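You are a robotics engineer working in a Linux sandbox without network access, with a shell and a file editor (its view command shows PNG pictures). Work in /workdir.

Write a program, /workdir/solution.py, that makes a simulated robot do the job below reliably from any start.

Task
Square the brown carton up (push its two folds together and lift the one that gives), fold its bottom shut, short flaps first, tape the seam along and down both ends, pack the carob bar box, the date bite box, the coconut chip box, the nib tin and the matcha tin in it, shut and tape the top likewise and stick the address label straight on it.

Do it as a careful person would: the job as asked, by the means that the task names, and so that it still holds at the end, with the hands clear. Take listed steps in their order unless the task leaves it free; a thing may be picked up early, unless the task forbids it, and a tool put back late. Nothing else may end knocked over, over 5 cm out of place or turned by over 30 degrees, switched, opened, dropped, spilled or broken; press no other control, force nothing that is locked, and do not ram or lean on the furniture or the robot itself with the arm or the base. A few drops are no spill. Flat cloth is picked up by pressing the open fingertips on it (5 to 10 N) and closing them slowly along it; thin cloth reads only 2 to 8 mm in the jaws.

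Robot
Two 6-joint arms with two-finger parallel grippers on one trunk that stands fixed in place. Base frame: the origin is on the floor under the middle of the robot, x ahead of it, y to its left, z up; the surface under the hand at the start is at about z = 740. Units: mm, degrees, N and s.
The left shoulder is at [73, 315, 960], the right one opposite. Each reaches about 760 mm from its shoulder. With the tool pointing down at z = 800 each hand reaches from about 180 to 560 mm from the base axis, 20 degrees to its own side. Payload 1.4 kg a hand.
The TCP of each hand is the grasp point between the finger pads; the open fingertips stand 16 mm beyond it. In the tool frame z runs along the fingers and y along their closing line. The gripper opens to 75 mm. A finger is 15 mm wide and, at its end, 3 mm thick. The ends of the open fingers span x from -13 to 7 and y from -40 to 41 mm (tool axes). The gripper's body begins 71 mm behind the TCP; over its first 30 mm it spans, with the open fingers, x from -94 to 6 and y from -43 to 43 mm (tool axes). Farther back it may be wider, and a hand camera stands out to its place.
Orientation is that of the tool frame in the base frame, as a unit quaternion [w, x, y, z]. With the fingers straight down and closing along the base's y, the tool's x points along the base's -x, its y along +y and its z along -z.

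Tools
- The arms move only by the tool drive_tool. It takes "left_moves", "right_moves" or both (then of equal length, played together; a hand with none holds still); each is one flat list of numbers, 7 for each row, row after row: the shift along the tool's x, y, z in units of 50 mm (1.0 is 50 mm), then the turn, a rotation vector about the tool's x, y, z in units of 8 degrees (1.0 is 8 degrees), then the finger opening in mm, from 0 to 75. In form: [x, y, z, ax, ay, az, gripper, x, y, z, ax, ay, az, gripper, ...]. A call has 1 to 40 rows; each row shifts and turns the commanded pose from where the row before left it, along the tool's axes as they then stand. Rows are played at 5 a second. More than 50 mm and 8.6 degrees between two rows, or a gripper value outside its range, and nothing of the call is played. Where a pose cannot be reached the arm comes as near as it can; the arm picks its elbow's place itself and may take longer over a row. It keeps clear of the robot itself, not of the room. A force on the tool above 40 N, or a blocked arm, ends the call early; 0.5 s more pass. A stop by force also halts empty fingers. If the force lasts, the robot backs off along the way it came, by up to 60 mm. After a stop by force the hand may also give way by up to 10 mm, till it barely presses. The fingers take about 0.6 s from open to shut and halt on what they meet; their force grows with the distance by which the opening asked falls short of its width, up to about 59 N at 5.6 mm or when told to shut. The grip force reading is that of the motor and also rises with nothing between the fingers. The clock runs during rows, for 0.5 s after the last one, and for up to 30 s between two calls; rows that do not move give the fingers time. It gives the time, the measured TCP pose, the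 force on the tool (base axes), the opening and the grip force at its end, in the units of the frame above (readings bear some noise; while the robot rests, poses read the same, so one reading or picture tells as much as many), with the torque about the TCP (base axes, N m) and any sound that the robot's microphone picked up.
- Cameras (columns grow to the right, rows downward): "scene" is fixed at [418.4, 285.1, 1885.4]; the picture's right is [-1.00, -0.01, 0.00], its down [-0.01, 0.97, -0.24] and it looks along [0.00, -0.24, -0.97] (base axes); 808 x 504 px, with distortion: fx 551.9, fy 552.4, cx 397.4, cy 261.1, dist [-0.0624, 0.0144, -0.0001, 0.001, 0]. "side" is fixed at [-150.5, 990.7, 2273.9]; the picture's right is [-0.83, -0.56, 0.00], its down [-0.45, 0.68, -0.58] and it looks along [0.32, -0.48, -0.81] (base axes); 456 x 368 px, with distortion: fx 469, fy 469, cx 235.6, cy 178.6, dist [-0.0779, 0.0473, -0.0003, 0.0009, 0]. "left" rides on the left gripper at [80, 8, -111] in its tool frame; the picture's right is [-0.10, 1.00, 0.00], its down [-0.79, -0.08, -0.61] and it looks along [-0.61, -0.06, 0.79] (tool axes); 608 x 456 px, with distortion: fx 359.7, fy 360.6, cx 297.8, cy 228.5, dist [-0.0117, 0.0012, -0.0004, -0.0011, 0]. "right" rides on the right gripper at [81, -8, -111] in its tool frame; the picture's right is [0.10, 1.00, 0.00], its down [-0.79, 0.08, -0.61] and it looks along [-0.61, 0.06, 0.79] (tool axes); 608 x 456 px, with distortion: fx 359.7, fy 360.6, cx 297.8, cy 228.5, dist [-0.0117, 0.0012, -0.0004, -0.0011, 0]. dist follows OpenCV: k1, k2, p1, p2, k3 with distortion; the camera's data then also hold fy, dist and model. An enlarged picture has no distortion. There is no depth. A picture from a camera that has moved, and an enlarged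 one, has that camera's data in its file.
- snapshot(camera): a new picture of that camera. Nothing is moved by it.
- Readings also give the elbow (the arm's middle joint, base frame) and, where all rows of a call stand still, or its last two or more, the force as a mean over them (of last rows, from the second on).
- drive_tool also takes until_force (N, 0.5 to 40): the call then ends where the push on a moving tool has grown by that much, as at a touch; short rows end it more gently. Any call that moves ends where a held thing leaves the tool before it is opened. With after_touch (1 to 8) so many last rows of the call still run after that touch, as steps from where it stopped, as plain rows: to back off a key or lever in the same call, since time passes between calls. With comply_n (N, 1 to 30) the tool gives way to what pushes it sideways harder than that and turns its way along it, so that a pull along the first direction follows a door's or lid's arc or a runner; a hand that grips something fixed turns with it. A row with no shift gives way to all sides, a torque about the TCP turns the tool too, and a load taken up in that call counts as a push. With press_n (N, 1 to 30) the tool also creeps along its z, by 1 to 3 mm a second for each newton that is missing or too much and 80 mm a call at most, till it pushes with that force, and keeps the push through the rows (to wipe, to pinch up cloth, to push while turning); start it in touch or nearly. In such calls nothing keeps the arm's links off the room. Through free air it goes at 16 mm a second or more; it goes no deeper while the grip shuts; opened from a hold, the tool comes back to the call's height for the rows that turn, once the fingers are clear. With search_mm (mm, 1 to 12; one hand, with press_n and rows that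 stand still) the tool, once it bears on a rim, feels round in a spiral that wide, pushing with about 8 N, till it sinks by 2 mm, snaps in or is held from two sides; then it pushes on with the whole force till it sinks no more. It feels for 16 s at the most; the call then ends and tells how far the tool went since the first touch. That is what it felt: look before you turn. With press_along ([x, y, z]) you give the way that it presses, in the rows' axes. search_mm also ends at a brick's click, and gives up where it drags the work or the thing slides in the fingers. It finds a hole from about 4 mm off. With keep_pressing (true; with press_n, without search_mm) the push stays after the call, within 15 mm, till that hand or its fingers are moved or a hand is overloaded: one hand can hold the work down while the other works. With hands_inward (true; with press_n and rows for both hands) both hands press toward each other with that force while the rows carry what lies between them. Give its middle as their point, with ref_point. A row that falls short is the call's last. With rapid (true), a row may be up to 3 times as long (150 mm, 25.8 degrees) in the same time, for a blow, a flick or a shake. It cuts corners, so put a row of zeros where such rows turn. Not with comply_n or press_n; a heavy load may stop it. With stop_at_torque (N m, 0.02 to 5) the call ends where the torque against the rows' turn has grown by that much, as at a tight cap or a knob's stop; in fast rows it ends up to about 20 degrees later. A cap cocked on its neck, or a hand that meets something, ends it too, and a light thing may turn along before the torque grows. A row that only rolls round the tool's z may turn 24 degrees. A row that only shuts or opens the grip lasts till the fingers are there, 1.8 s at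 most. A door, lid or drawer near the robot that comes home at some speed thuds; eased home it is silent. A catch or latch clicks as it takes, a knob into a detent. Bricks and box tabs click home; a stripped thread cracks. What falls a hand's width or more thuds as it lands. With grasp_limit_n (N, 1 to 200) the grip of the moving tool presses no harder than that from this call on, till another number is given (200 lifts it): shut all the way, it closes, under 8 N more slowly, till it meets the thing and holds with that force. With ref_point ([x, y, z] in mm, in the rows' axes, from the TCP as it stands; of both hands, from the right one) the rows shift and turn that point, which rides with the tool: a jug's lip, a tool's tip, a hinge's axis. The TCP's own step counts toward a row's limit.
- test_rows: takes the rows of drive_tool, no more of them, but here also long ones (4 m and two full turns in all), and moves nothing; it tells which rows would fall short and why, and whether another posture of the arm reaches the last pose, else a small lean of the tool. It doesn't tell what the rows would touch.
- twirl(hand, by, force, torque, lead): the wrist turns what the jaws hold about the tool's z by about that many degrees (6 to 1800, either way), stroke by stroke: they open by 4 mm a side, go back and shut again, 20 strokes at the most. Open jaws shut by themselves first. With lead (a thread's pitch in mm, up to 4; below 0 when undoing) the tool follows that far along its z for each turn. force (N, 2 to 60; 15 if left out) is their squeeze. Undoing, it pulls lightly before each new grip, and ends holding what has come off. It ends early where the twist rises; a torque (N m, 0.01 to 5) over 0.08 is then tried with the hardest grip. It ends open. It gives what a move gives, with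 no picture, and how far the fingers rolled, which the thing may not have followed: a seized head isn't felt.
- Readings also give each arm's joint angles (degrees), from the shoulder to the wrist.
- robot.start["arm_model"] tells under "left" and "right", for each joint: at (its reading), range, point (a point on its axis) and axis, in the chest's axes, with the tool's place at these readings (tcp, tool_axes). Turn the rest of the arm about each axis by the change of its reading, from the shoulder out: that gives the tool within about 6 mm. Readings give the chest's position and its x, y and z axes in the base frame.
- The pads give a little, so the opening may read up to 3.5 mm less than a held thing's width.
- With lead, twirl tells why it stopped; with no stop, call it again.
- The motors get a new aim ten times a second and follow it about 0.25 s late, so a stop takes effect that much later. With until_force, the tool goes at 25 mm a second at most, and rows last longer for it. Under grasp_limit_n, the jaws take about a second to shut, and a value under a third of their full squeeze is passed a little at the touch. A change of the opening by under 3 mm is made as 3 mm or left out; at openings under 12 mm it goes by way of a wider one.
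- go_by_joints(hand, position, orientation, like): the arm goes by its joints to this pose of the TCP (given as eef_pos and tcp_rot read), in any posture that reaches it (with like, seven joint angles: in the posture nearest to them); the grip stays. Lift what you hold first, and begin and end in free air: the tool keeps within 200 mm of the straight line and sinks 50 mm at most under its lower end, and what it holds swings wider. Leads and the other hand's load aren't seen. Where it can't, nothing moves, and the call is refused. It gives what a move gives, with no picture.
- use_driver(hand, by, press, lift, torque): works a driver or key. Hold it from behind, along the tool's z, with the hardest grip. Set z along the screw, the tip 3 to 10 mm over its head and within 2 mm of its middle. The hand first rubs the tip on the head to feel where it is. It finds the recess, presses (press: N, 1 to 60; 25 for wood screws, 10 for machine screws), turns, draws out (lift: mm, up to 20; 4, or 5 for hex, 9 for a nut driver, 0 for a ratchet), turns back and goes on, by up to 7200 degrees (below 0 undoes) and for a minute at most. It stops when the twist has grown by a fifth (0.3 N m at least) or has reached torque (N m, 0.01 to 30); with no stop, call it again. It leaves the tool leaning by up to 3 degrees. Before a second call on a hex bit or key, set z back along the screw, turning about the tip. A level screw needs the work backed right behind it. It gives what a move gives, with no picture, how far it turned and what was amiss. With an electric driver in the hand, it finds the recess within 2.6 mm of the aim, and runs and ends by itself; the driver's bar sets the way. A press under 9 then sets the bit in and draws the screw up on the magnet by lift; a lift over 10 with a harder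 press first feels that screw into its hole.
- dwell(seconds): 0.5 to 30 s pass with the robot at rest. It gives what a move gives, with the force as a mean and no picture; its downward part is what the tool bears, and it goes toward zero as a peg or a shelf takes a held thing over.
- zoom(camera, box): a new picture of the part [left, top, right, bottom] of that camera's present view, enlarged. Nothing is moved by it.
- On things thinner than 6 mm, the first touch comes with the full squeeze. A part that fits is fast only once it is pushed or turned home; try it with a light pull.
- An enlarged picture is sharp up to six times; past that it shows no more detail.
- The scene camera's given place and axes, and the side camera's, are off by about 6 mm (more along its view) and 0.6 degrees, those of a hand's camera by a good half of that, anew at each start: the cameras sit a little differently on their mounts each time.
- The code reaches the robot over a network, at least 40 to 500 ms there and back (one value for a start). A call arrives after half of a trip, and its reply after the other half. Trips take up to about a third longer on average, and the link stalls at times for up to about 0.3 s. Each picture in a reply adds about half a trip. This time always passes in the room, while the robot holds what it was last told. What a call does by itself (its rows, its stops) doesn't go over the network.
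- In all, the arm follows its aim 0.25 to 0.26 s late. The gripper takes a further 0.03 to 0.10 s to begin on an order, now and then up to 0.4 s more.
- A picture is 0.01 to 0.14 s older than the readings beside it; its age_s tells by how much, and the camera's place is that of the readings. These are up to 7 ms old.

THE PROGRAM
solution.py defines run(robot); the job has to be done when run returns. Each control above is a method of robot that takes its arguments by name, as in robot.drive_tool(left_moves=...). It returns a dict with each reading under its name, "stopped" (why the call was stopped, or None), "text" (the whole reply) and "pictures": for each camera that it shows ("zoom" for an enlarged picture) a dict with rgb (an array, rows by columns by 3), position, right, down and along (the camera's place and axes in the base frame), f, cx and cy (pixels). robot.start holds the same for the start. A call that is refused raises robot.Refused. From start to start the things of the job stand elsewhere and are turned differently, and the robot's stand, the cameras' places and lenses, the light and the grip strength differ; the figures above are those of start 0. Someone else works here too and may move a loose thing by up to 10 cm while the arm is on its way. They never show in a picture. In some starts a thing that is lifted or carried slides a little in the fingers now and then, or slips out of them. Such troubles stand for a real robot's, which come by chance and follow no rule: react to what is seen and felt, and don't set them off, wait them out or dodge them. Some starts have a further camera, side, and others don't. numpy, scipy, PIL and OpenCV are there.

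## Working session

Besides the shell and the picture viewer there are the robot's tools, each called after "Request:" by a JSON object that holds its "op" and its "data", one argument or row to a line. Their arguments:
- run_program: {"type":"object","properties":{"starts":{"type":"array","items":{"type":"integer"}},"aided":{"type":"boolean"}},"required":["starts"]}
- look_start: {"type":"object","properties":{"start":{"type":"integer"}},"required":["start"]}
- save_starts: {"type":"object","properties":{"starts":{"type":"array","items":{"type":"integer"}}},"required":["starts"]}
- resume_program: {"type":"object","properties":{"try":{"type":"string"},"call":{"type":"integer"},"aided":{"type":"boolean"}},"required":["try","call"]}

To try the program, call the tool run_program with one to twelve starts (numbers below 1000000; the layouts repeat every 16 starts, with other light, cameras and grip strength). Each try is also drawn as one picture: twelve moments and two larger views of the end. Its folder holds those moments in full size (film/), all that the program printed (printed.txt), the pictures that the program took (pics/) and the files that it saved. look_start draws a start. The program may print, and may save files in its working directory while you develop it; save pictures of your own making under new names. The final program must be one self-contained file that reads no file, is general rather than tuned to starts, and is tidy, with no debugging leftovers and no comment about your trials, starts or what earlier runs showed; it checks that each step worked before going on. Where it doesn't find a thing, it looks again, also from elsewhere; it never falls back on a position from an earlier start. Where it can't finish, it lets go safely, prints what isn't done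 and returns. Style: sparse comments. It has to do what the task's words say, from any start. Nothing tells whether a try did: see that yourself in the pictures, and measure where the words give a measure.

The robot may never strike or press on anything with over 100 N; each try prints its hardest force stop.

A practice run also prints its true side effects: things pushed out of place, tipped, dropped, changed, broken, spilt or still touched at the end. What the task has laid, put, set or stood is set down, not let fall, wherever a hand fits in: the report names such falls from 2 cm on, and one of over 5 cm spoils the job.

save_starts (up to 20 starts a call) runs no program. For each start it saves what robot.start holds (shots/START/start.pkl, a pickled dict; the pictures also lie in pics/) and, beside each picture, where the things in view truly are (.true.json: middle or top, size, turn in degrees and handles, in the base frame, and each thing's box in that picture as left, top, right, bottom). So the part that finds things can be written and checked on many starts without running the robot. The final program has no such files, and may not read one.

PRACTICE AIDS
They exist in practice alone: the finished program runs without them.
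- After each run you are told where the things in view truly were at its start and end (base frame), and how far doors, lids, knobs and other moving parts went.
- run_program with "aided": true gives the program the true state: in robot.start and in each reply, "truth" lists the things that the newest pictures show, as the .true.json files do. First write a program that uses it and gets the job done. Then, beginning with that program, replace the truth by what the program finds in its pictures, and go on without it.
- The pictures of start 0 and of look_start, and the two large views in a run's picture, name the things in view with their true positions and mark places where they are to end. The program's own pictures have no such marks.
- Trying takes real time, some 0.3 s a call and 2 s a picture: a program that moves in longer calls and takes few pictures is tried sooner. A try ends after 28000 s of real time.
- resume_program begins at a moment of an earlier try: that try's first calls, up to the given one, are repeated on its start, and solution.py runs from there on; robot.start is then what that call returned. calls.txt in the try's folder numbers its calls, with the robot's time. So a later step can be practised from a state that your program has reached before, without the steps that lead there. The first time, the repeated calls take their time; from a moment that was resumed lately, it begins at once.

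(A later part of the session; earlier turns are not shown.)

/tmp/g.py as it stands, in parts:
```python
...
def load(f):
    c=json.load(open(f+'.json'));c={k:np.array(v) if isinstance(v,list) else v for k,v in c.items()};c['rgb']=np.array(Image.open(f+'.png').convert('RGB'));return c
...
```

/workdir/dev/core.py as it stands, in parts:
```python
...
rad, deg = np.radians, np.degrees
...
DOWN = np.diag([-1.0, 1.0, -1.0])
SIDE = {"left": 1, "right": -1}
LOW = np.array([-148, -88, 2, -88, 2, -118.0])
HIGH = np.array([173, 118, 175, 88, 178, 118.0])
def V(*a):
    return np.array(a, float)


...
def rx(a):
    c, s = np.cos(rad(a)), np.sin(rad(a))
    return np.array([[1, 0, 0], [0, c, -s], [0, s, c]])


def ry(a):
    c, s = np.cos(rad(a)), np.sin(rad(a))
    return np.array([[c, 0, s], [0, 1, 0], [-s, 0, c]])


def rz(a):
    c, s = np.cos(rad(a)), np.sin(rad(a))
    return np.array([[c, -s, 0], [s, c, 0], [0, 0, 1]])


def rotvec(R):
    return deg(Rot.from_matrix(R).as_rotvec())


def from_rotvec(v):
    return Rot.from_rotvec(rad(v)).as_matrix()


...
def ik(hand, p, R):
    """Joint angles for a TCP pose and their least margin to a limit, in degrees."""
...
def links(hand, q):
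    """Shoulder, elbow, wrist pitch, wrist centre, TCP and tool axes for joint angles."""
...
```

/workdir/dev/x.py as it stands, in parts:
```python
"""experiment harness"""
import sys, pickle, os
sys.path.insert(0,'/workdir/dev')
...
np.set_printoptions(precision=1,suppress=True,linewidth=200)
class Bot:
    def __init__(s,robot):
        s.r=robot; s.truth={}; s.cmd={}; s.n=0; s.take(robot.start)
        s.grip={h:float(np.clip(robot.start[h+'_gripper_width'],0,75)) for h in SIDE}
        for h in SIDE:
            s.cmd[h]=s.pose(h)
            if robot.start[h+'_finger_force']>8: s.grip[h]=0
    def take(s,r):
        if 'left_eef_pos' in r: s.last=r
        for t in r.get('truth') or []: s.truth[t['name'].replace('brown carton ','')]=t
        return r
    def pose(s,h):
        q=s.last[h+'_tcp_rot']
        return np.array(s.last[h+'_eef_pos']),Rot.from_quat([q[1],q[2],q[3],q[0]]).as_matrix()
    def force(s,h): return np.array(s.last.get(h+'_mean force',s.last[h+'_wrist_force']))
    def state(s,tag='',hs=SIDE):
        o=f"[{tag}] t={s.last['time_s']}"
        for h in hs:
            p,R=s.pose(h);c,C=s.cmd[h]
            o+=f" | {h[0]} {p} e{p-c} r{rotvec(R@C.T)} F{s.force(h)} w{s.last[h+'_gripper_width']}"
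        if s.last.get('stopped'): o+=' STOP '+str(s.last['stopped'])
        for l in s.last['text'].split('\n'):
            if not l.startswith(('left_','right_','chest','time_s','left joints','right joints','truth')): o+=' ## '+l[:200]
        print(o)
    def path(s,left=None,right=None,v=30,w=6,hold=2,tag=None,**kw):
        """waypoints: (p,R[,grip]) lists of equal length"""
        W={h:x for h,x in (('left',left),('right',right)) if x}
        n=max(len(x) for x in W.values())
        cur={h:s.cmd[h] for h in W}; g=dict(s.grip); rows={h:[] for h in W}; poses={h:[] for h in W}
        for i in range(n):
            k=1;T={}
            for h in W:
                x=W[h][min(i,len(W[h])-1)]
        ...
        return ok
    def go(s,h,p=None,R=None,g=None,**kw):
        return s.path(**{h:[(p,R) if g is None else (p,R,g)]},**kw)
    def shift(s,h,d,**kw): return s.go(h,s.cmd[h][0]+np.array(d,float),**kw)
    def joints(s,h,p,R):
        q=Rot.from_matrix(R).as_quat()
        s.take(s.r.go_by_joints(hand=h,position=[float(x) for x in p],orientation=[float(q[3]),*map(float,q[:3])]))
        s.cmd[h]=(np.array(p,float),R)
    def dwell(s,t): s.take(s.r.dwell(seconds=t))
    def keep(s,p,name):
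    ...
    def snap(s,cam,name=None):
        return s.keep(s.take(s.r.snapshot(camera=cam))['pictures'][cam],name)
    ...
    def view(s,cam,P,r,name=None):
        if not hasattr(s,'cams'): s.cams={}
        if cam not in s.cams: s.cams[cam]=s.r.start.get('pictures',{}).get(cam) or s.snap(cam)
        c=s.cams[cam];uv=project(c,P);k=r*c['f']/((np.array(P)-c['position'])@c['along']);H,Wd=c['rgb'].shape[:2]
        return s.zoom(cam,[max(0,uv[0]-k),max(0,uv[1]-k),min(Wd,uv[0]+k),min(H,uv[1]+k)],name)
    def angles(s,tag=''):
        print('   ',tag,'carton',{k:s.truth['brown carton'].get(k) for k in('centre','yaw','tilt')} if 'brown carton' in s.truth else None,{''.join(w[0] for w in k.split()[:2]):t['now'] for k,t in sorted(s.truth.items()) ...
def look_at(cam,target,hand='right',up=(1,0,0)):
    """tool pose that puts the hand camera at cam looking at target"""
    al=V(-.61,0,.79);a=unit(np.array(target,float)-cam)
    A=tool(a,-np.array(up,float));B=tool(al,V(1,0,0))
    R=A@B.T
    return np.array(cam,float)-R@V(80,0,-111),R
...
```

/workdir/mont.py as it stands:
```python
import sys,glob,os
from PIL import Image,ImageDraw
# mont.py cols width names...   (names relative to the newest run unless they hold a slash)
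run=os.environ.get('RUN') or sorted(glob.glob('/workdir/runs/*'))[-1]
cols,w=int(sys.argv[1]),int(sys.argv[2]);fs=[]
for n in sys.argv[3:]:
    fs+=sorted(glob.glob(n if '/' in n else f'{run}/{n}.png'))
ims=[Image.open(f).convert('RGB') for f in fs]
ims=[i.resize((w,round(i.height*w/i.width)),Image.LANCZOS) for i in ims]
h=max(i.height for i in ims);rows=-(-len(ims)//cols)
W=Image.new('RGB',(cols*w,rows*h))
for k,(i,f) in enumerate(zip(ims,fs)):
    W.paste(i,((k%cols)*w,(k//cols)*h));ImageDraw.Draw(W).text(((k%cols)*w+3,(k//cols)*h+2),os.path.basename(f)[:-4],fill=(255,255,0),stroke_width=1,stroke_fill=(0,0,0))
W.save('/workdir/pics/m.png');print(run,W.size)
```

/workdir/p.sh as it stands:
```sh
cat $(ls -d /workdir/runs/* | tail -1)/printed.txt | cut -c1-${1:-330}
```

View /workdir/pics/m.png

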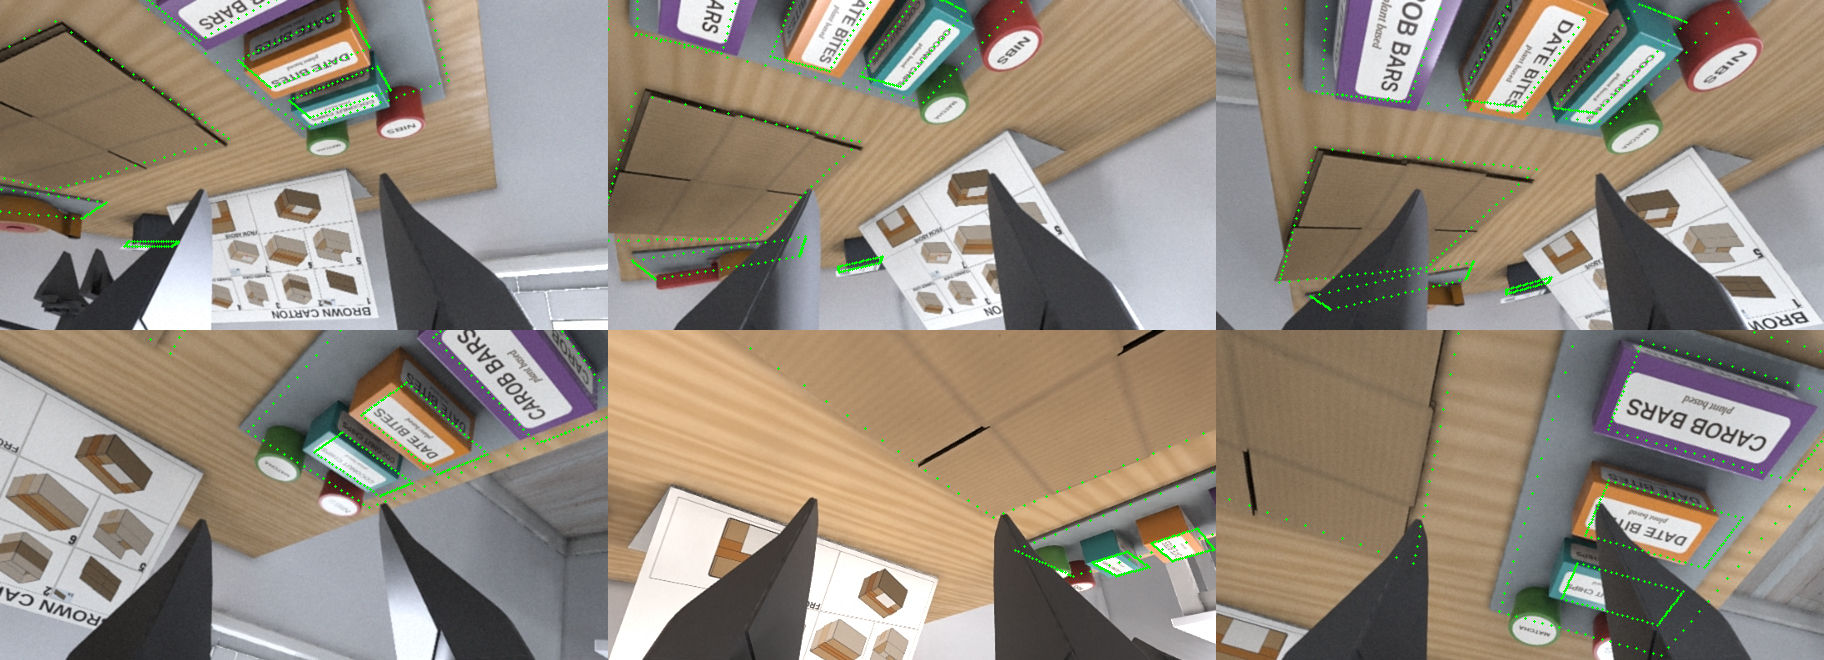

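```bash
cd /workdir; python3 - <<'E'
s=open('dev/x.py').read()
a=s.index("    def path(s,left=None");b=s.index("    def go(s,h")
new='''    def path(s,left=None,right=None,v=30,w=6,hold=2,tag=None,joint=False,comp=1.0,**kw):
        """waypoints: (p,R[,grip]) lists of equal length; s.cmd is the wanted pose, s.sent the commanded one"""
        W={h:x for h,x in (('left',left),('right',right)) if x}
        n=max(len(x) for x in W.values())
        cur={h:s.cmd[h] for h in W}; g=dict(s.grip); seq=[]
        for i in range(n):
            k=1;T={}
            for h in W:
                x=W[h][min(i,len(W[h])-1)]
                p=cur[h][0] if x[0] is None else np.array(x[0],float);R=cur[h][1] if x[1] is None else x[1]
                if len(x)>2: g[h]=x[2]
                T[h]=(p,R,rotvec(cur[h][1].T@R))
                k=max(k,int(np.ceil(np.linalg.norm(p-cur[h][0])/v-1e-6)),int(np.ceil(np.linalg.norm(T[h][2])/w-1e-6)))
            for j in range(1,k+1):
                row={}
                for h in W:
                    p0,R0=cur[h];p,R,rv=T[h]
                    if joint:
                        q0=ik(h,p0,R0)[0];row[h]=(*links(h,q0+(ik(h,p,R)[0]-q0)*j/k)[4:],g[h])
                    else: row[h]=(p0+(p-p0)*j/k,R0@from_rotvec(rv*j/k),g[h])
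                seq.append(row)
            for h in W: cur[h]=T[h][:2]
        seq+=[seq[-1]]*hold
        for h in W:
            m=[ik(h,*x[h][:2])[1] for x in seq]
            if min(m)<0: x=seq[int(np.argmin(m))][h];print('  !! reach',h,round(min(m),1),x[0],ik(h,*x[:2])[0])
        sent=dict(s.sent);d=dict(s.dir);q0={h:ik(h,*s.cmd[h])[0] for h in W};rows=[]
        for row in seq:
            to={};k=1
            for h in W:
                q=ik(h,*row[h][:2])[0];d[h]=np.clip(d[h]+(q-q0[h])/0.12,-1,1);q0[h]=q
                f=V(.27,.95+.003*(np.hypot(*(links(h,q)[3][:2]-V(60,300*SIDE[h])))-330),.87,.72,.6,.55)
                to[h]=links(h,np.clip(q+comp*f*d[h],LOW+.5,HIGH-.5))[4:]
                k=max(k,int(np.linalg.norm(to[h][0]-sent[h][0])/49)+1,int(np.linalg.norm(rotvec(sent[h][1].T@to[h][1]))/8.4)+1)
            for j in range(k):
                o={}
                for h in W:
                    dp=(to[h][0]-sent[h][0])/(k-j);rv=rotvec(sent[h][1].T@to[h][1])/(k-j)
                    r=list(sent[h][1].T@dp/50)+list(rv/8)+[row[h][2]]
                    new=(sent[h][0]+dp,sent[h][1]@from_rotvec(rv))
                    o[h]=(np.round(r,7),sent[h],new,row[h][:2],d[h]);sent[h]=new
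                rows.append(o)
        ok=True
        for a in range(0,len(rows),40):
            part=rows[a:a+40]
            r=s.take(s.r.drive_tool(**{h+'_moves':[float(x) for o in part for x in o[h][0]] for h in W},**kw))
            m=re.search(r'in row (\\d+)',r['stopped'] or '');k=min(int(m.group(1)),len(part))-1 if m else -1
            for h in W:
                row,s0,s1,want,dd=part[k][h];s.sent[h]=s1;s.cmd[h]=want;s.dir[h]=dd;s.grip[h]=row[6]
                if r['stopped'] or 'press_n' in kw or 'comply_n' in kw:
                    p,R=s.pose(h);e=s1[0]-s0[0]
                    if r['stopped'] and e@e>1e-6 and 'on the row' in r['stopped']: s.sent[h]=(s0[0]+e*((p-s0[0])@e)/(e@e),s1[1])
                    else: s.sent[h]=(p,R)
                    s.cmd[h]=(p,want[1])
            if r['stopped'] or 'out of reach' in r['text']: ok=False;break
        if tag or not ok: s.state(tag or 'stopped',W)
        return ok
'''
s=s[:a]+new+s[b:]
s=s.replace("import sys, pickle, os","import sys, pickle, os, re")
s=s.replace("            if robot.start[h+'_finger_force']>8: s.grip[h]=0\n","            if robot.start[h+'_finger_force']>8: s.grip[h]=0\n        s.sent=dict(s.cmd);s.dir={h:np.zeros(6) for h in SIDE}\n")
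s=s.replace("        s.cmd[h]=(np.array(p,float),R)\n","        s.cmd[h]=s.sent[h]=(np.array(p,float),R);s.dir[h]=np.zeros(6)\n")
s=s.replace("""o+=f" | {h[0]} {p} e{p-c} r{rotvec(R@C.T)} F{s.force(h)} w{s.last[h+'_gripper_width']}\"""","""o+=f" | {h[0]} {I(p)} e{I(p-c)} r{np.linalg.norm(rotvec(R@C.T)):.0f} F{I(s.force(h))} w{s.last[h+'_gripper_width']:.0f}\"""")
s=s.replace("""o=f"[{tag}] t={s.last['time_s']}\"""","""o=f"[{tag}] #{s.calls}\"""")
s=s.replace("o+=' STOP '+str(s.last['stopped'])","o+=' STOP '+('touch' if 'as was asked' in s.last['stopped'] else s.last['stopped'][:150])")
s=s.replace("'right joints','truth')","'right joints','truth','stopped')")
s=s.replace("class Bot:","def I(v): return ','.join(str(int(round(x))) for x in v)\nclass Bot:\n    calls=-1")
s=s.replace("    def take(s,r):\n","    def take(s,r):\n        s.calls+=1\n")
a=s.index("    def angles");b=s.index("def look_at")
s=s[:a]+'''    def angles(s,tag=''):
        t=s.truth.get('brown carton')
        print('   ',tag,f"{I(t['centre'])} y{t['yaw']:.0f} t{t['tilt']}" if t else '',' '.join(''.join(w[0] for w in k.split()[:2])+f"{t['now']:.0f}" for k,t in sorted(s.truth.items(),key=lambda x:x[0].split()[1:2]) if 'now' in t and t.get('seen',0)>=s.calls-3))
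'''+s[b:]
s=s.replace("s.truth[t['name'].replace('brown carton ','')]=t","s.truth[t['name'].replace('brown carton ','')]=dict(t,seen=s.calls)")
open('dev/x.py','w').write(s)
E
cat > solution.py <<'E'
import sys;sys.path.insert(0,'/workdir/dev')
from x import *
def run(robot):
    b=Bot(robot)
    C=rz(-9);o=V(396,-24,740)
    P=lambda x,y,z:o+C@V(x,y,z)
    RL=C@rx(-30)@ry(-10)@DOWN;RR=C@rx(10)@ry(-10)@DOWN
    tl=lambda p:p-RL@V(0,0,16);tr=lambda p:p-RR@V(0,0,16)
    b.path(left=[(tl(P(0,125,170)),RL,0)],right=[(tr(P(0,-275,170)),RR,0)],joint=True,tag='high')
    b.path(left=[(tl(P(0,125,30)),RL,0)],right=[(tr(P(0,-275,30)),RR,0)],tag='above')
    b.shift('left',[0,0,-50],v=5,until_force=5,tag='tl');b.shift('left',[0,0,2])
    b.shift('right',[0,0,-50],v=5,until_force=5,tag='tr');b.shift('right',[0,0,2])
    b.view('scene',P(0,-70,0),220,'s0');b.angles()
    b.shift('left',C@V(0,-13,0),v=4,tag='l in')
    b.shift('right',C@V(0,35,0),v=4,tag='r in');b.snap('right');b.angles()
    p0=b.cmd['right'][0]
    for k,th in enumerate([8,15,25,40,55,70,85,100]):
        b.go('right',p0+C@V(0,150*(1-np.cos(rad(th))),150*np.sin(rad(th))-8),C@rx(10+th*.25)@ry(-10)@DOWN,v=8,hold=2)
        b.state(f'th{th}');b.view('scene',P(0,-70,60),220,f's{k+1}');b.angles()
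E
```

```text
(no output)
```

Request:
{"op": "run_program", "data": {
  "starts": [9],
  "aided": true
}}

```text
start 9: the program ran to its end; ended at 35 s after 26 calls; force stops 0; side effects: parcel right is still touched; parcel left is still touched; picture: runs/008_start9/film.png
truly, at the start (base frame, mm): brown carton middle [396.0, -24.0, 742.0], turned -99.0 degrees; carob bar box middle [319.0, 270.0, 764.0], turned -92.0 degrees; brown carton inside top [352.0, -18.0, 818.0], turned -99.0 degrees; date bite box middle [399.0, 267.0, 766.0], turned -92.0 degrees; coconut chip box middle [474.0, 265.0, 766.0], turned -92.0 degrees; nib tin middle [547.0, 308.0, 767.0], turned -92.0 degrees; matcha tin middle [544.0, 218.0, 767.0], turned -92.0 degrees; address label middle [749.0, -386.0, 815.0], turned -64.0 degrees; brown carton front bottom flap middle [308.0, -11.0, 742.0], turned to 0.0 degrees (shut 90.0, open 0.0); brown carton left bottom flap middle [317.0, 23.0, 748.0], turned to 0.0 degrees (shut 90.0, open 0.0); brown carton back bottom flap middle [285.0, -159.0, 751.0], turned to 0.0 degrees (shut 90.0, open 0.0); brown carton left wall middle [401.0, 10.0, 748.0], turned to 2.0 degrees (shut 90.0, open 0.0); brown carton back wall middle [373.0, -172.0, 751.0], turned to 178.0 degrees (shut 90.0, open 0.0); brown carton front top flap middle [484.0, -38.0, 742.0], turned to 0.0 degrees (shut 90.0, open 0.0); brown carton left top flap middle [485.0, -3.0, 748.0], turned to 0.0 degrees (shut 90.0, open 0.0); brown carton back top flap middle [461.0, -186.0, 751.0], turned to 0.0 degrees (shut 90.0, open 0.0)
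truly, at the end (base frame, mm): brown carton middle [408.0, 8.0, 773.0], turned -95.0 degrees; carob bar box middle [319.0, 270.0, 764.0], turned -92.0 degrees; brown carton inside top [367.0, 33.0, 848.0], turned -95.0 degrees; date bite box middle [399.0, 267.0, 766.0], turned -92.0 degrees; coconut chip box middle [474.0, 265.0, 766.0], turned -92.0 degrees; nib tin middle [547.0, 308.0, 767.0], turned -92.0 degrees; matcha tin middle [544.0, 218.0, 767.0], turned -92.0 degrees; address label middle [749.0, -386.0, 815.0], turned -64.0 degrees; brown carton left wall middle [411.0, 43.0, 770.0], turned to 2.0 degrees (shut 90.0, open 0.0); brown carton right wall middle [394.0, -169.0, 828.0], turned to 2.0 degrees (shut 90.0, open 0.0); brown carton left bottom flap middle [326.0, 50.0, 771.0], turned to 0.0 degrees (shut 90.0, open 0.0); brown carton right bottom flap middle [310.0, -162.0, 829.0], turned to -0.0 degrees (shut 90.0, open 0.0); brown carton back wall middle [397.0, -133.0, 824.0], turned to 178.0 degrees (shut 90.0, open 0.0); brown carton left top flap middle [496.0, 36.0, 769.0], turned to 0.0 degrees (shut 90.0, open 0.0); brown carton front bottom flap middle [320.0, 15.0, 775.0], turned to 0.0 degrees (shut 90.0, open 0.0); brown carton back bottom flap middle [309.0, -126.0, 825.0], turned to 0.0 degrees (shut 90.0, open 0.0)
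truly, parts that move: brown carton front bottom flap turns from 90 (shut) to 0 (open) degrees: 0 at the start, 0 to 0 on the way, 0 at the end; brown carton left bottom flap turns from 90 (shut) to 0 (open) degrees: 0 at the start, 0 to 0 on the way, 0 at the end; brown carton back bottom flap turns from 90 (shut) to 0 (open) degrees: 0 at the start, 0 to 0 on the way, 0 at the end; brown carton left wall turns from 90 (shut) to 0 (open) degrees: 2 at the start, 2 to 2 on the way, 2 at the end; brown carton back wall turns from 90 (shut) to 0 (open) degrees: 178 at the start, 178 to 178 on the way, 178 at the end; brown carton front top flap turns from 90 (shut) to 0 (open) degrees: 0 at the start, 0 to 0 on the way, 0 at the end; brown carton left top flap turns from 90 (shut) to 0 (open) degrees: 0 at the start, 0 to 0 on the way, 0 at the end; brown carton back top flap turns from 90 (shut) to 0 (open) degrees: 0 at the start, 0 to 0 on the way, 0 at the end
[high] #1 | l 412,106,923 e-2,-2,-1 r1 F0,0,2 w0 | r 351,-296,923 e1,2,-3 r0 F5,0,1 w0
[above] #2 | l 407,107,782 e-7,0,-2 r1 F1,0,2 w0 | r 347,-296,784 e-3,2,-2 r0 F0,1,2 w0
[tl] #3 | l 409,106,758 e0,0,0 r1 F0,1,2 w0 STOP touch
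[tr] #5 | r 350,-296,756 e0,0,0 r0 F2,-1,2 w0 STOP touch
     396,-24,742 y-99 t0 fb0 lb0 bb0 lt0 bt0 lw2 bw178
[l in] #8 | l 408,104,758 e1,11,-2 r1 F-7,6,6 w0
[r in] #9 | r 358,-270,757 e3,-9,-1 r3 F-5,-3,3 w0
     398,-11,742 y-98 t0 fb0 lb0 bb0 rb-0 ft0 lt0 bt0 lw2 bw178 rw2
[th8] #11 | l 408,104,758 e1,11,-2 r2 F-6,6,6 w0 | r 355,-270,768 e0,-9,-3 r3 F-1,-1,-4 w0
     396,-11,745 y-98 t1 fb0 lb0 bb0 rb-0 ft0 lt0 bt0 lw2 bw178 rw2
[th15] #13 | l 408,104,758 e1,11,-2 r2 F-6,6,6 w0 | r 354,-268,783 e-2,-12,-6 r4 F-1,-2,-4 w0
     396,-10,750 y-99 t4 fb0 lb0 bb0 rb-0 lt0 lw2 bw178 rw2
[th25] #15 | l 408,104,758 e1,11,-2 r2 F-6,6,6 w0 | r 356,-266,806 e-1,-18,-7 r6 F-1,-5,-4 w0
     397,-10,757 y-98 t7 fb0 lb0 bb0 rb-0 lt0 lw2 bw178 rw2
[th40] #17 | l 408,104,758 e1,11,-2 r2 F-6,6,6 w0 | r 359,-259,838 e-1,-32,-8 r9 F-1,-10,-2 w0
     398,-8,766 y-98 t12 fb0 lb0 bb0 rb-0 lt0 lw2 bw178 rw2
[th55] #19 | l 408,104,758 e1,11,-2 r2 F-5,6,6 w0 | r 360,-251,861 e-5,-53,-12 r14 F-2,-16,0 w0
     398,-6,773 y-98 t16 fb0 lb0 bb0 rb-0 lt0 lw2 bw178 rw2
[th70] #21 | l 408,105,758 e1,12,-2 r2 F-5,7,7 w0 | r 370,-244,875 e0,-80,-16 r20 F-3,-23,3 w0
     401,-4,777 y-96 t18 fb0 lb0 bb0 rb-0 lt0 lw2 bw178 rw2
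[th85] #23 | l 409,109,758 e3,16,-3 r3 F-4,8,9 w0 | r 379,-237,876 e3,-111,-23 r27 F-7,-30,8 w0
     405,0,777 y-95 t18 fb0 lb0 bb0 rb-0 lt0 lw2 bw178 rw2
[stopped] #25 | r 384,-237,864 e0,0,0 r36 F-7,-37,9 w0 STOP stopped in row 7 (right hand): the arm was blocked (hand on something outside); the commanded pose is now the measured one ## stops so far: 1
[th100] #25 | l 412,119,758 e5,25,-2 r4 F-2,10,10 w0 | r 384,-237,864 e0,0,0 r36 F-7,-37,9 w0 STOP stopped in row 7 (right hand): the arm was blocked (hand on something outside); the commanded pose is now the measured one ## stops so far: 1
     408,8,773 y-95 t16 fb0 lb0 bb0 rb-0 lt0 lw2 bw178 rw2
```

```bash
cd /workdir; ./p.sh 260 | head -12; python3 mont.py 3 500 s0 s2 s4 s6 s7 s8
```

```text
[high] #1 | l 412,106,923 e-2,-2,-1 r1 F0,0,2 w0 | r 351,-296,923 e1,2,-3 r0 F5,0,1 w0
[above] #2 | l 407,107,782 e-7,0,-2 r1 F1,0,2 w0 | r 347,-296,784 e-3,2,-2 r0 F0,1,2 w0
[tl] #3 | l 409,106,758 e0,0,0 r1 F0,1,2 w0 STOP touch
[tr] #5 | r 350,-296,756 e0,0,0 r0 F2,-1,2 w0 STOP touch
     396,-24,742 y-99 t0 fb0 lb0 bb0 lt0 bt0 lw2 bw178
[l in] #8 | l 408,104,758 e1,11,-2 r1 F-7,6,6 w0
[r in] #9 | r 358,-270,757 e3,-9,-1 r3 F-5,-3,3 w0
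     398,-11,742 y-98 t0 fb0 lb0 bb0 rb-0 ft0 lt0 bt0 lw2 bw178 rw2
[th8] #11 | l 408,104,758 e1,11,-2 r2 F-6,6,6 w0 | r 355,-270,768 e0,-9,-3 r3 F-1,-1,-4 w0
     396,-11,745 y-98 t1 fb0 lb0 bb0 rb-0 ft0 lt0 bt0 lw2 bw178 rw2
[th15] #13 | l 408,104,758 e1,11,-2 r2 F-6,6,6 w0 | r 354,-268,783 e-2,-12,-6 r4 F-1,-2,-4 w0
     396,-10,750 y-99 t4 fb0 lb0 bb0 rb-0 lt0 lw2 bw178 rw2
/workdir/runs/008_start9 (1500, 628)
```

View /workdir/pics/m.png

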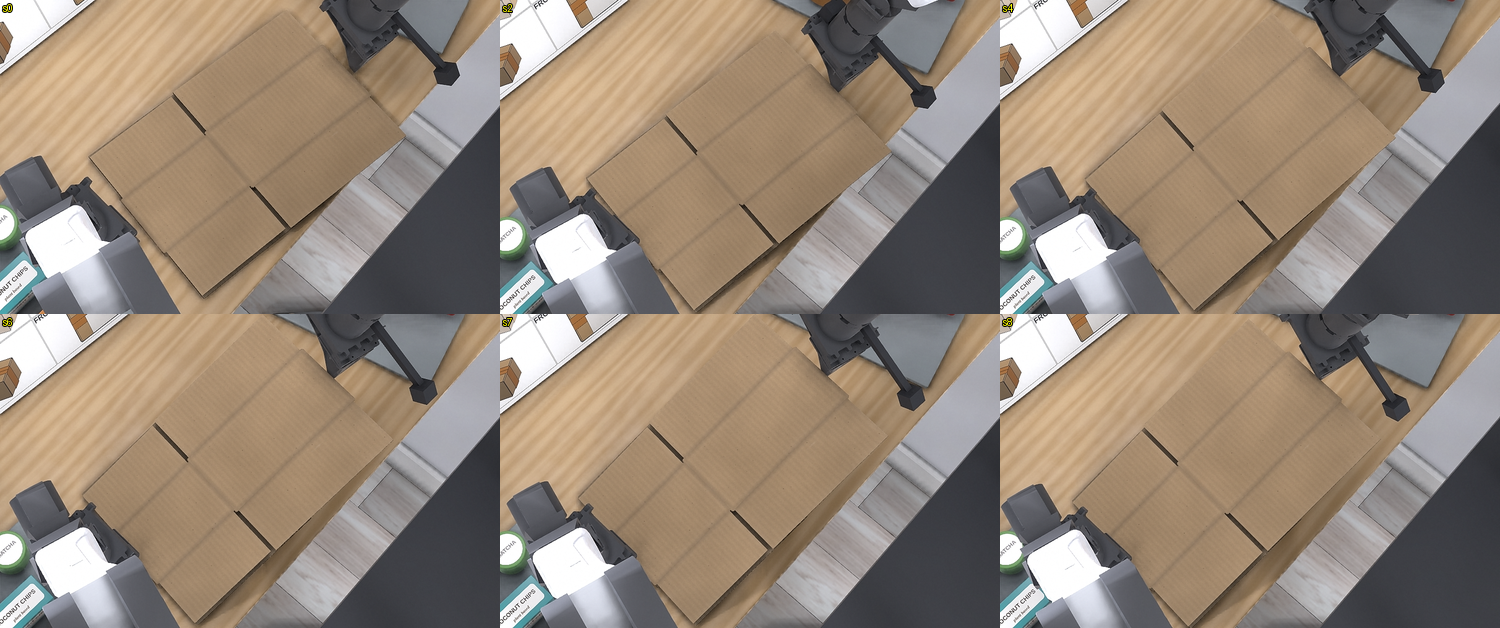

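```bash
cd /workdir; python3 - <<'E'
s=open('dev/x.py').read()
s=s.replace("s.sent=dict(s.cmd);s.dir={h:np.zeros(6) for h in SIDE}\n","""s.sent=dict(s.cmd);s.dir={h:np.zeros(6) for h in SIDE};s.mem={}
        if robot.start['time_s']>0:
            import glob
            key=s.key()
            for f in sorted(glob.glob('/workdir/runs/*/state.pkl'))[::-1][:60]:
                with open(f,'rb') as fh:
                    got=None
                    try:
                        while 1:
                            k,v=pickle.load(fh)
                            if k==key: got=v
                    except EOFError: pass
                if got: s.cmd,s.sent,s.dir,s.grip,s.calls,s.mem=got;print('resumed at',s.calls);break
            else: print('NO STATE')
    def key(s): return (s.last['time_s'],tuple(s.last['left_eef_pos']),tuple(s.last['right_eef_pos']))
    def save(s):
        with open('state.pkl','ab') as f: pickle.dump((s.key(),(s.cmd,s.sent,s.dir,s.grip,s.calls,s.mem)),f)
""")
s=s.replace("            if r['stopped'] or 'out of reach'","            s.save()\n            if r['stopped'] or 'out of reach'")
s=s.replace("R);s.dir[h]=np.zeros(6)\n","R);s.dir[h]=np.zeros(6);s.save()\n").replace("s.take(s.r.dwell(seconds=t))","s.take(s.r.dwell(seconds=t));s.save()")
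s=s.replace("    def angles(s,tag=''):\n","    def angles(s,tag='',cam=None):\n        if cam: s.snap(cam)\n")
s=s.replace("""f"{t['now']:.0f}" for""","""f"{t['now']:.3g}" for""")
open('dev/x.py','w').write(s)
E
cat > solution.py <<'E'
import sys;sys.path.insert(0,'/workdir/dev')
from x import *
def run(robot):
    b=Bot(robot)
    C=rz(-9);o=V(396,-24,740)
    P=lambda x,y,z:o+C@V(x,y,z)
    RL=C@rx(-12)@ry(-10)@DOWN;RR=C@rx(12)@ry(-10)@DOWN
    tl=lambda p:p-RL@V(0,0,16);tr=lambda p:p-RR@V(0,0,16)
    b.path(left=[(tl(P(0,125,170)),RL,0)],right=[(tr(P(0,-275,170)),RR,0)],joint=True)
    b.path(left=[(tl(P(0,120,30)),RL,0)],right=[(tr(P(0,-270,30)),RR,0)])
    b.shift('left',[0,0,-50],v=5,until_force=5,tag='tl');b.shift('left',[0,0,1.5])
    b.shift('right',[0,0,-50],v=5,until_force=5,tag='tr');b.shift('right',[0,0,1.5])
    pl,pr=b.cmd['left'][0],b.cmd['right'][0]
    for k,d in enumerate([15,30,45,60,75,90]):
        b.path(left=[(pl-C@V(0,d,0),RL@rx(0))],right=[(pr+C@V(0,d,0),RR)],v=5,tag=f'd{d}')
        b.snap('right',f'r{k}');b.angles()
        if k in(1,3):b.snap('left',f'l{k}')
E
```

```text
(no output)
```

Request:
{"op": "run_program", "data": {
  "starts": [9],
  "aided": true
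}}

```text
start 9: the program ran to its end; ended at 25 s after 20 calls; force stops 0; side effects: parcel back is still touched; parcel left is still touched; picture: runs/009_start9/film.png
truly, at the start (base frame, mm): brown carton middle [396.0, -24.0, 742.0], turned -99.0 degrees; carob bar box middle [319.0, 270.0, 764.0], turned -92.0 degrees; brown carton inside top [352.0, -18.0, 818.0], turned -99.0 degrees; date bite box middle [399.0, 267.0, 766.0], turned -92.0 degrees; coconut chip box middle [474.0, 265.0, 766.0], turned -92.0 degrees; nib tin middle [547.0, 308.0, 767.0], turned -92.0 degrees; matcha tin middle [544.0, 218.0, 767.0], turned -92.0 degrees; address label middle [749.0, -386.0, 815.0], turned -64.0 degrees; brown carton front bottom flap middle [308.0, -11.0, 742.0], turned to 0.0 degrees (shut 90.0, open 0.0); brown carton left bottom flap middle [317.0, 23.0, 748.0], turned to 0.0 degrees (shut 90.0, open 0.0); brown carton back bottom flap middle [285.0, -159.0, 751.0], turned to 0.0 degrees (shut 90.0, open 0.0); brown carton left wall middle [401.0, 10.0, 748.0], turned to 2.0 degrees (shut 90.0, open 0.0); brown carton back wall middle [373.0, -172.0, 751.0], turned to 178.0 degrees (shut 90.0, open 0.0); brown carton front top flap middle [484.0, -38.0, 742.0], turned to 0.0 degrees (shut 90.0, open 0.0); brown carton left top flap middle [485.0, -3.0, 748.0], turned to 0.0 degrees (shut 90.0, open 0.0); brown carton back top flap middle [461.0, -186.0, 751.0], turned to 0.0 degrees (shut 90.0, open 0.0)
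truly, at the end (base frame, mm): brown carton middle [396.0, -22.0, 742.0], turned -99.0 degrees; carob bar box middle [319.0, 270.0, 764.0], turned -92.0 degrees; brown carton inside top [352.0, -15.0, 819.0], turned -99.0 degrees; date bite box middle [399.0, 267.0, 766.0], turned -92.0 degrees; coconut chip box middle [474.0, 265.0, 766.0], turned -92.0 degrees; nib tin middle [547.0, 308.0, 767.0], turned -92.0 degrees; matcha tin middle [544.0, 218.0, 767.0], turned -92.0 degrees; address label middle [749.0, -386.0, 815.0], turned -64.0 degrees; brown carton left wall middle [402.0, 13.0, 748.0], turned to 2.0 degrees (shut 90.0, open 0.0); brown carton left bottom flap middle [318.0, 26.0, 748.0], turned to 0.0 degrees (shut 90.0, open 0.0); brown carton right bottom flap middle [284.0, -192.0, 744.0], turned to -0.0 degrees (shut 90.0, open 0.0); brown carton back wall middle [373.0, -170.0, 751.0], turned to 178.0 degrees (shut 90.0, open 0.0); brown carton left top flap middle [486.0, 0.0, 748.0], turned to 0.0 degrees (shut 90.0, open 0.0); brown carton back bottom flap middle [286.0, -157.0, 751.0], turned to 0.0 degrees (shut 90.0, open 0.0); brown carton front bottom flap middle [309.0, -9.0, 742.0], turned to 0.0 degrees (shut 90.0, open 0.0); brown carton front top flap middle [484.0, -36.0, 742.0], turned to 0.0 degrees (shut 90.0, open 0.0)
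truly, parts that move: brown carton front bottom flap turns from 90 (shut) to 0 (open) degrees: 0 at the start, 0 to 0 on the way, 0 at the end; brown carton left bottom flap turns from 90 (shut) to 0 (open) degrees: 0 at the start, 0 to 0 on the way, 0 at the end; brown carton back bottom flap turns from 90 (shut) to 0 (open) degrees: 0 at the start, 0 to 0 on the way, 0 at the end; brown carton left wall turns from 90 (shut) to 0 (open) degrees: 2 at the start, 2 to 2 on the way, 2 at the end; brown carton back wall turns from 90 (shut) to 0 (open) degrees: 178 at the start, 178 to 178 on the way, 178 at the end; brown carton front top flap turns from 90 (shut) to 0 (open) degrees: 0 at the start, 0 to 0 on the way, 0 at the end; brown carton left top flap turns from 90 (shut) to 0 (open) degrees: 0 at the start, 0 to 0 on the way, 0 at the end; brown carton back top flap turns from 90 (shut) to 0 (open) degrees: 0 at the start, 0 to 0 on the way, 0 at the end
[tl] #3 | l 410,99,759 e0,0,0 r1 F0,0,2 w0 STOP touch
[tr] #5 | r 349,-293,756 e0,0,0 r0 F2,-1,2 w0 STOP touch
[d15] #7 | l 409,97,758 e2,13,-2 r2 F-6,6,5 w0 | r 352,-283,756 e0,-5,-1 r1 F-1,-3,1 w0
     396,-23,742 y-99 t0 fb0 lb0 bb0 rb-0 ft0 lt0 bt0 lw2 bw178 rw2
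[d30] #9 | l 408,86,758 e3,16,-2 r3 F-6,6,4 w0 | r 352,-281,756 e-2,-18,-1 r4 F-5,-6,7 w0
     396,-23,742 y-99 t0 fb0 lb0 bb0 rb-0 ft0 lt0 bt0 lw2 bw178 rw2
[d45] #12 | l 408,83,758 e5,28,-2 r5 F-5,10,7 w0 | r 352,-279,756 e-4,-31,-2 r7 F-5,-10,8 w0
     396,-22,742 y-99 t0 fb0 lb0 bb0 rb-0 lt0 lw2 bw178 rw2
[d60] #14 | l 408,82,757 e8,42,-3 r8 F-5,13,7 w0 | r 353,-278,756 e-6,-44,-1 r10 F-6,-13,8 w0
     396,-22,742 y-99 t0 fb0 lb0 bb0 rb-0 lt0 lw2 bw178 rw2
[d75] #17 | l 407,80,757 e9,55,-3 r11 F-4,15,8 w0 | r 353,-276,757 e-8,-57,-1 r14 F-7,-16,9 w0
     396,-22,742 y-99 t0 fb0 lb0 bb0 rb-0 lt0 lw2 bw178 rw2
[d90] #19 | l 407,78,757 e12,68,-3 r13 F-4,17,9 w0 | r 353,-275,757 e-10,-71,-1 r17 F-7,-19,9 w0
     396,-22,742 y-99 t0 fb0 lb0 bb0 rb-0 ft0 lt0 lw2 bw178 rw2
```

```bash
cd /workdir; python3 mont.py 3 500 l1 r1 r4
```

```text
/workdir/runs/009_start9 (1500, 375)
```

View /workdir/pics/m.png

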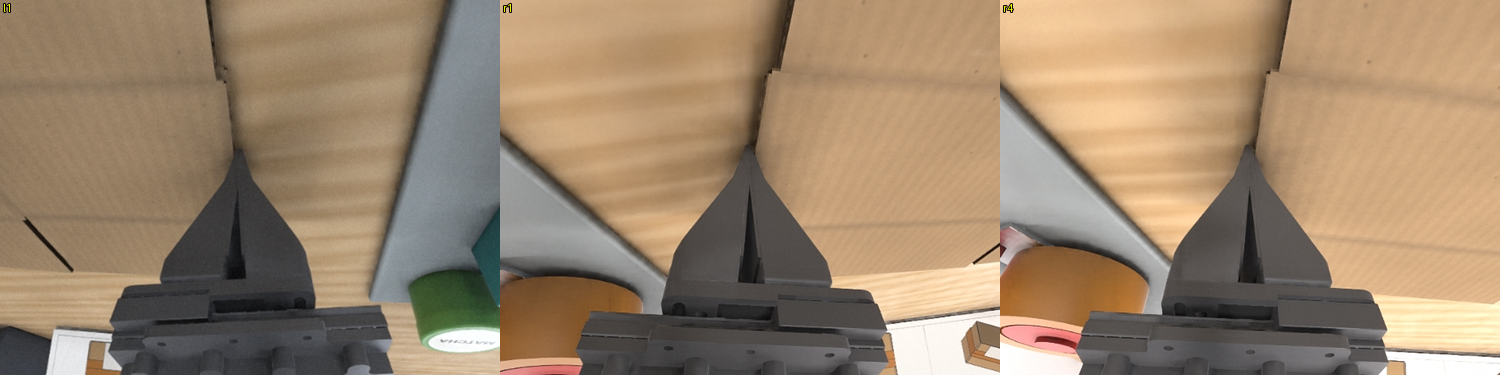

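```bash
cd /workdir; cat >> dev/core.py <<'E'


def jacobian(hand, q):
    """TCP velocity (m) and spin for one radian of each joint."""
    p, R = links(hand, q)[4:]
    J = np.zeros((6, 6))
    for i in range(6):
        p1, R1 = links(hand, q + 0.01 * np.eye(6)[i])[4:]
        D = R1 @ R.T
        J[:, i] = np.r_[(p1 - p) / 1000, D[2, 1], D[0, 2], D[1, 0]] / rad(0.01)
    return J
E
cat > /tmp/a.py <<'E'
import sys,glob;sys.path.insert(0,'/workdir/dev')
from x import *
L=pickle.load(open('runs/007_start9/log.pkl','rb'))
np.set_printoptions(precision=2)
for h in SIDE:
    l=[x for x in L if x['h']==h]
    tau=np.array([jacobian(h,x['q']).T@np.r_[x['F'],x['T']] for x in l]);e=rad(np.array([x['q']-x['qc'] for x in l]))
    print(h,[(np.polyfit(e[:,j],tau[:,j],1).round(2).tolist(),np.corrcoef(e[:,j],tau[:,j])[0,1].round(2).item()) for j in range(6)])
S=[]
with open('runs/009_start9/state.pkl','rb') as f:
    try:
        while 1:S.append(pickle.load(f))
    except EOFError:pass
for n in ('r3','r5'):
  c,_,l=pickle.load(open(f'runs/009_start9/{n}.pkl','rb'))
  v=[v for k,v in S if k[0]==l['time_s']][-1]
  for h in SIDE:
    a=l[h+'_joint angles'];q=np.array(a[:2]+a[3:]);e=q-ik(h,*v[1][h])[0];tau=jacobian(h,q).T@np.r_[l[h+'_mean force'],l[h+'_ft_torque']]
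    print(h,e,tau,tau/rad(e))
E
python3 /tmp/a.py
```

```text
left [([43.34, -0.02], 0.61), ([-5.4, 0.13], -0.14), ([89.52, -0.28], 0.86), ([-13.94, -0.09], -0.17), ([2.66, -0.01], 0.2), ([4.55, -0.01], 0.32)]
right [([39.29, 0.01], 0.62), ([-9.22, 0.15], -0.19), ([100.94, -0.19], 0.89), ([-36.59, 0.05], -0.4), ([4.08, 0.01], 0.22), ([7.04, -0.01], 0.59)]
left [-3.03 -0.96  0.04  4.24  5.37 -3.21] [-3.23 -0.77  2.52  2.48  1.21 -0.57] [  61.13   45.92 3510.37   33.46   12.96   10.16]
right [-2.74 -1.81  1.28  3.25  9.03 -4.28] [-3.51 -0.87  1.76  1.66  1.91 -0.74] [73.33 27.42 79.02 29.3  12.1   9.89]
left [-4.34 -1.21  0.35  7.05  9.88 -4.63] [-4.94 -0.79  3.1   3.13  2.01 -0.89] [ 65.34  37.54 514.38  25.48  11.67  10.97]
right [-4.   -2.24  1.82  4.45 14.83 -6.15] [-5.24 -0.63  2.59  2.17  3.01 -1.09] [75.2  16.08 81.62 27.94 11.63 10.15]
```

```bash
cd /workdir; python3 - <<'E'
s=open('dev/x.py').read()
s=s.replace("joint=False,comp=1.0,**kw):","joint=False,comp=1.0,push={},ramp=3,**kw):")
s=s.replace("        for row in seq:\n            to={};k=1\n","        w0=dict(s.mem.setdefault('push',{h:np.zeros(6) for h in SIDE}))\n        for h,x in push.items(): s.mem['push'][h]=np.r_[x,np.zeros(6)][:6]\n        for i,row in enumerate(seq):\n            to={};k=1\n")
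s=s.replace("                to[h]=links(h,np.clip(q+comp*f*d[h],","                wr=w0[h]+(s.mem['push'][h]-w0[h])*min(1,(i+1)/min(ramp,len(seq)))\n                ff=deg(jacobian(h,q).T@wr/V(78,80,80,28,11,10)) if wr.any() else 0\n                to[h]=links(h,np.clip(q+ff+comp*f*d[h],")
open('dev/x.py','w').write(s)
E
cat > solution.py <<'E'
import sys;sys.path.insert(0,'/workdir/dev')
from x import *
def run(robot):
    b=Bot(robot)
    C=rz(-9);o=V(396,-24,740)
    P=lambda x,y,z:o+C@V(x,y,z)
    for k,(al,ar,zl,zr) in enumerate([(40,0,0,1),(40,40,0,4),(50,30,2,1)]):
        RL=C@rx(-al)@ry(-10)@DOWN;RR=C@rx(ar)@ry(-10)@DOWN
        tl=lambda p:p-RL@V(0,0,16);tr=lambda p:p-RR@V(0,0,16)
        if k==0:b.path(left=[(tl(P(0,125,170)),RL,0)],right=[(tr(P(0,-275,170)),RR,0)],joint=True)
        b.path(left=[(tl(P(0,124,30)),RL,0)],right=[(tr(P(0,-274,30)),RR,0)])
        b.shift('left',[0,0,-50],v=5,until_force=5,tag='tl');zl+=b.pose('left')[0][2]
        b.shift('right',[0,0,-50],v=5,until_force=5,tag='tr');zr+=b.pose('right')[0][2]
        b.path(left=[(b.cmd['left'][0]+V(0,0,6),None)],right=[(b.cmd['right'][0]+V(0,0,6),None)])
        pl=tl(P(0,112,0));pl[2]=zl;pr=tr(P(0,-262,0));pr[2]=zr
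        b.path(left=[(pl,RL)],right=[(pr,RR)],v=4,tag='in')
        b.path(left=[(pl,RL)],right=[(pr,RR)],hold=8,ramp=6,push={'left':C@V(0,-15,-1),'right':C@V(0,15,0)},tag='push')
        b.snap('left',f'l{k}');b.snap('right',f'r{k}');b.angles()
        for z in (15,40):
            b.go('right',pr+C@V(0,z*z/300,z),v=4,tag=f'z{z}');b.snap('right',f'r{k}_{z}');b.angles()
        if b.truth['left wall']['now']>6: break
        b.go('right',pr+V(0,0,3),v=5)
        b.path(left=[(pl+C@V(0,12,3),RL)],right=[(pr+C@V(0,-12,3),RR)],hold=4,push={'left':V(0,0,0),'right':V(0,0,0)})
        b.snap('scene');t=b.truth.get('brown carton')
        if t and t['seen']==b.calls: C=rz(t['yaw']+90);o=V(*t['centre'][:2],740)
E
```

```text
(no output)
```

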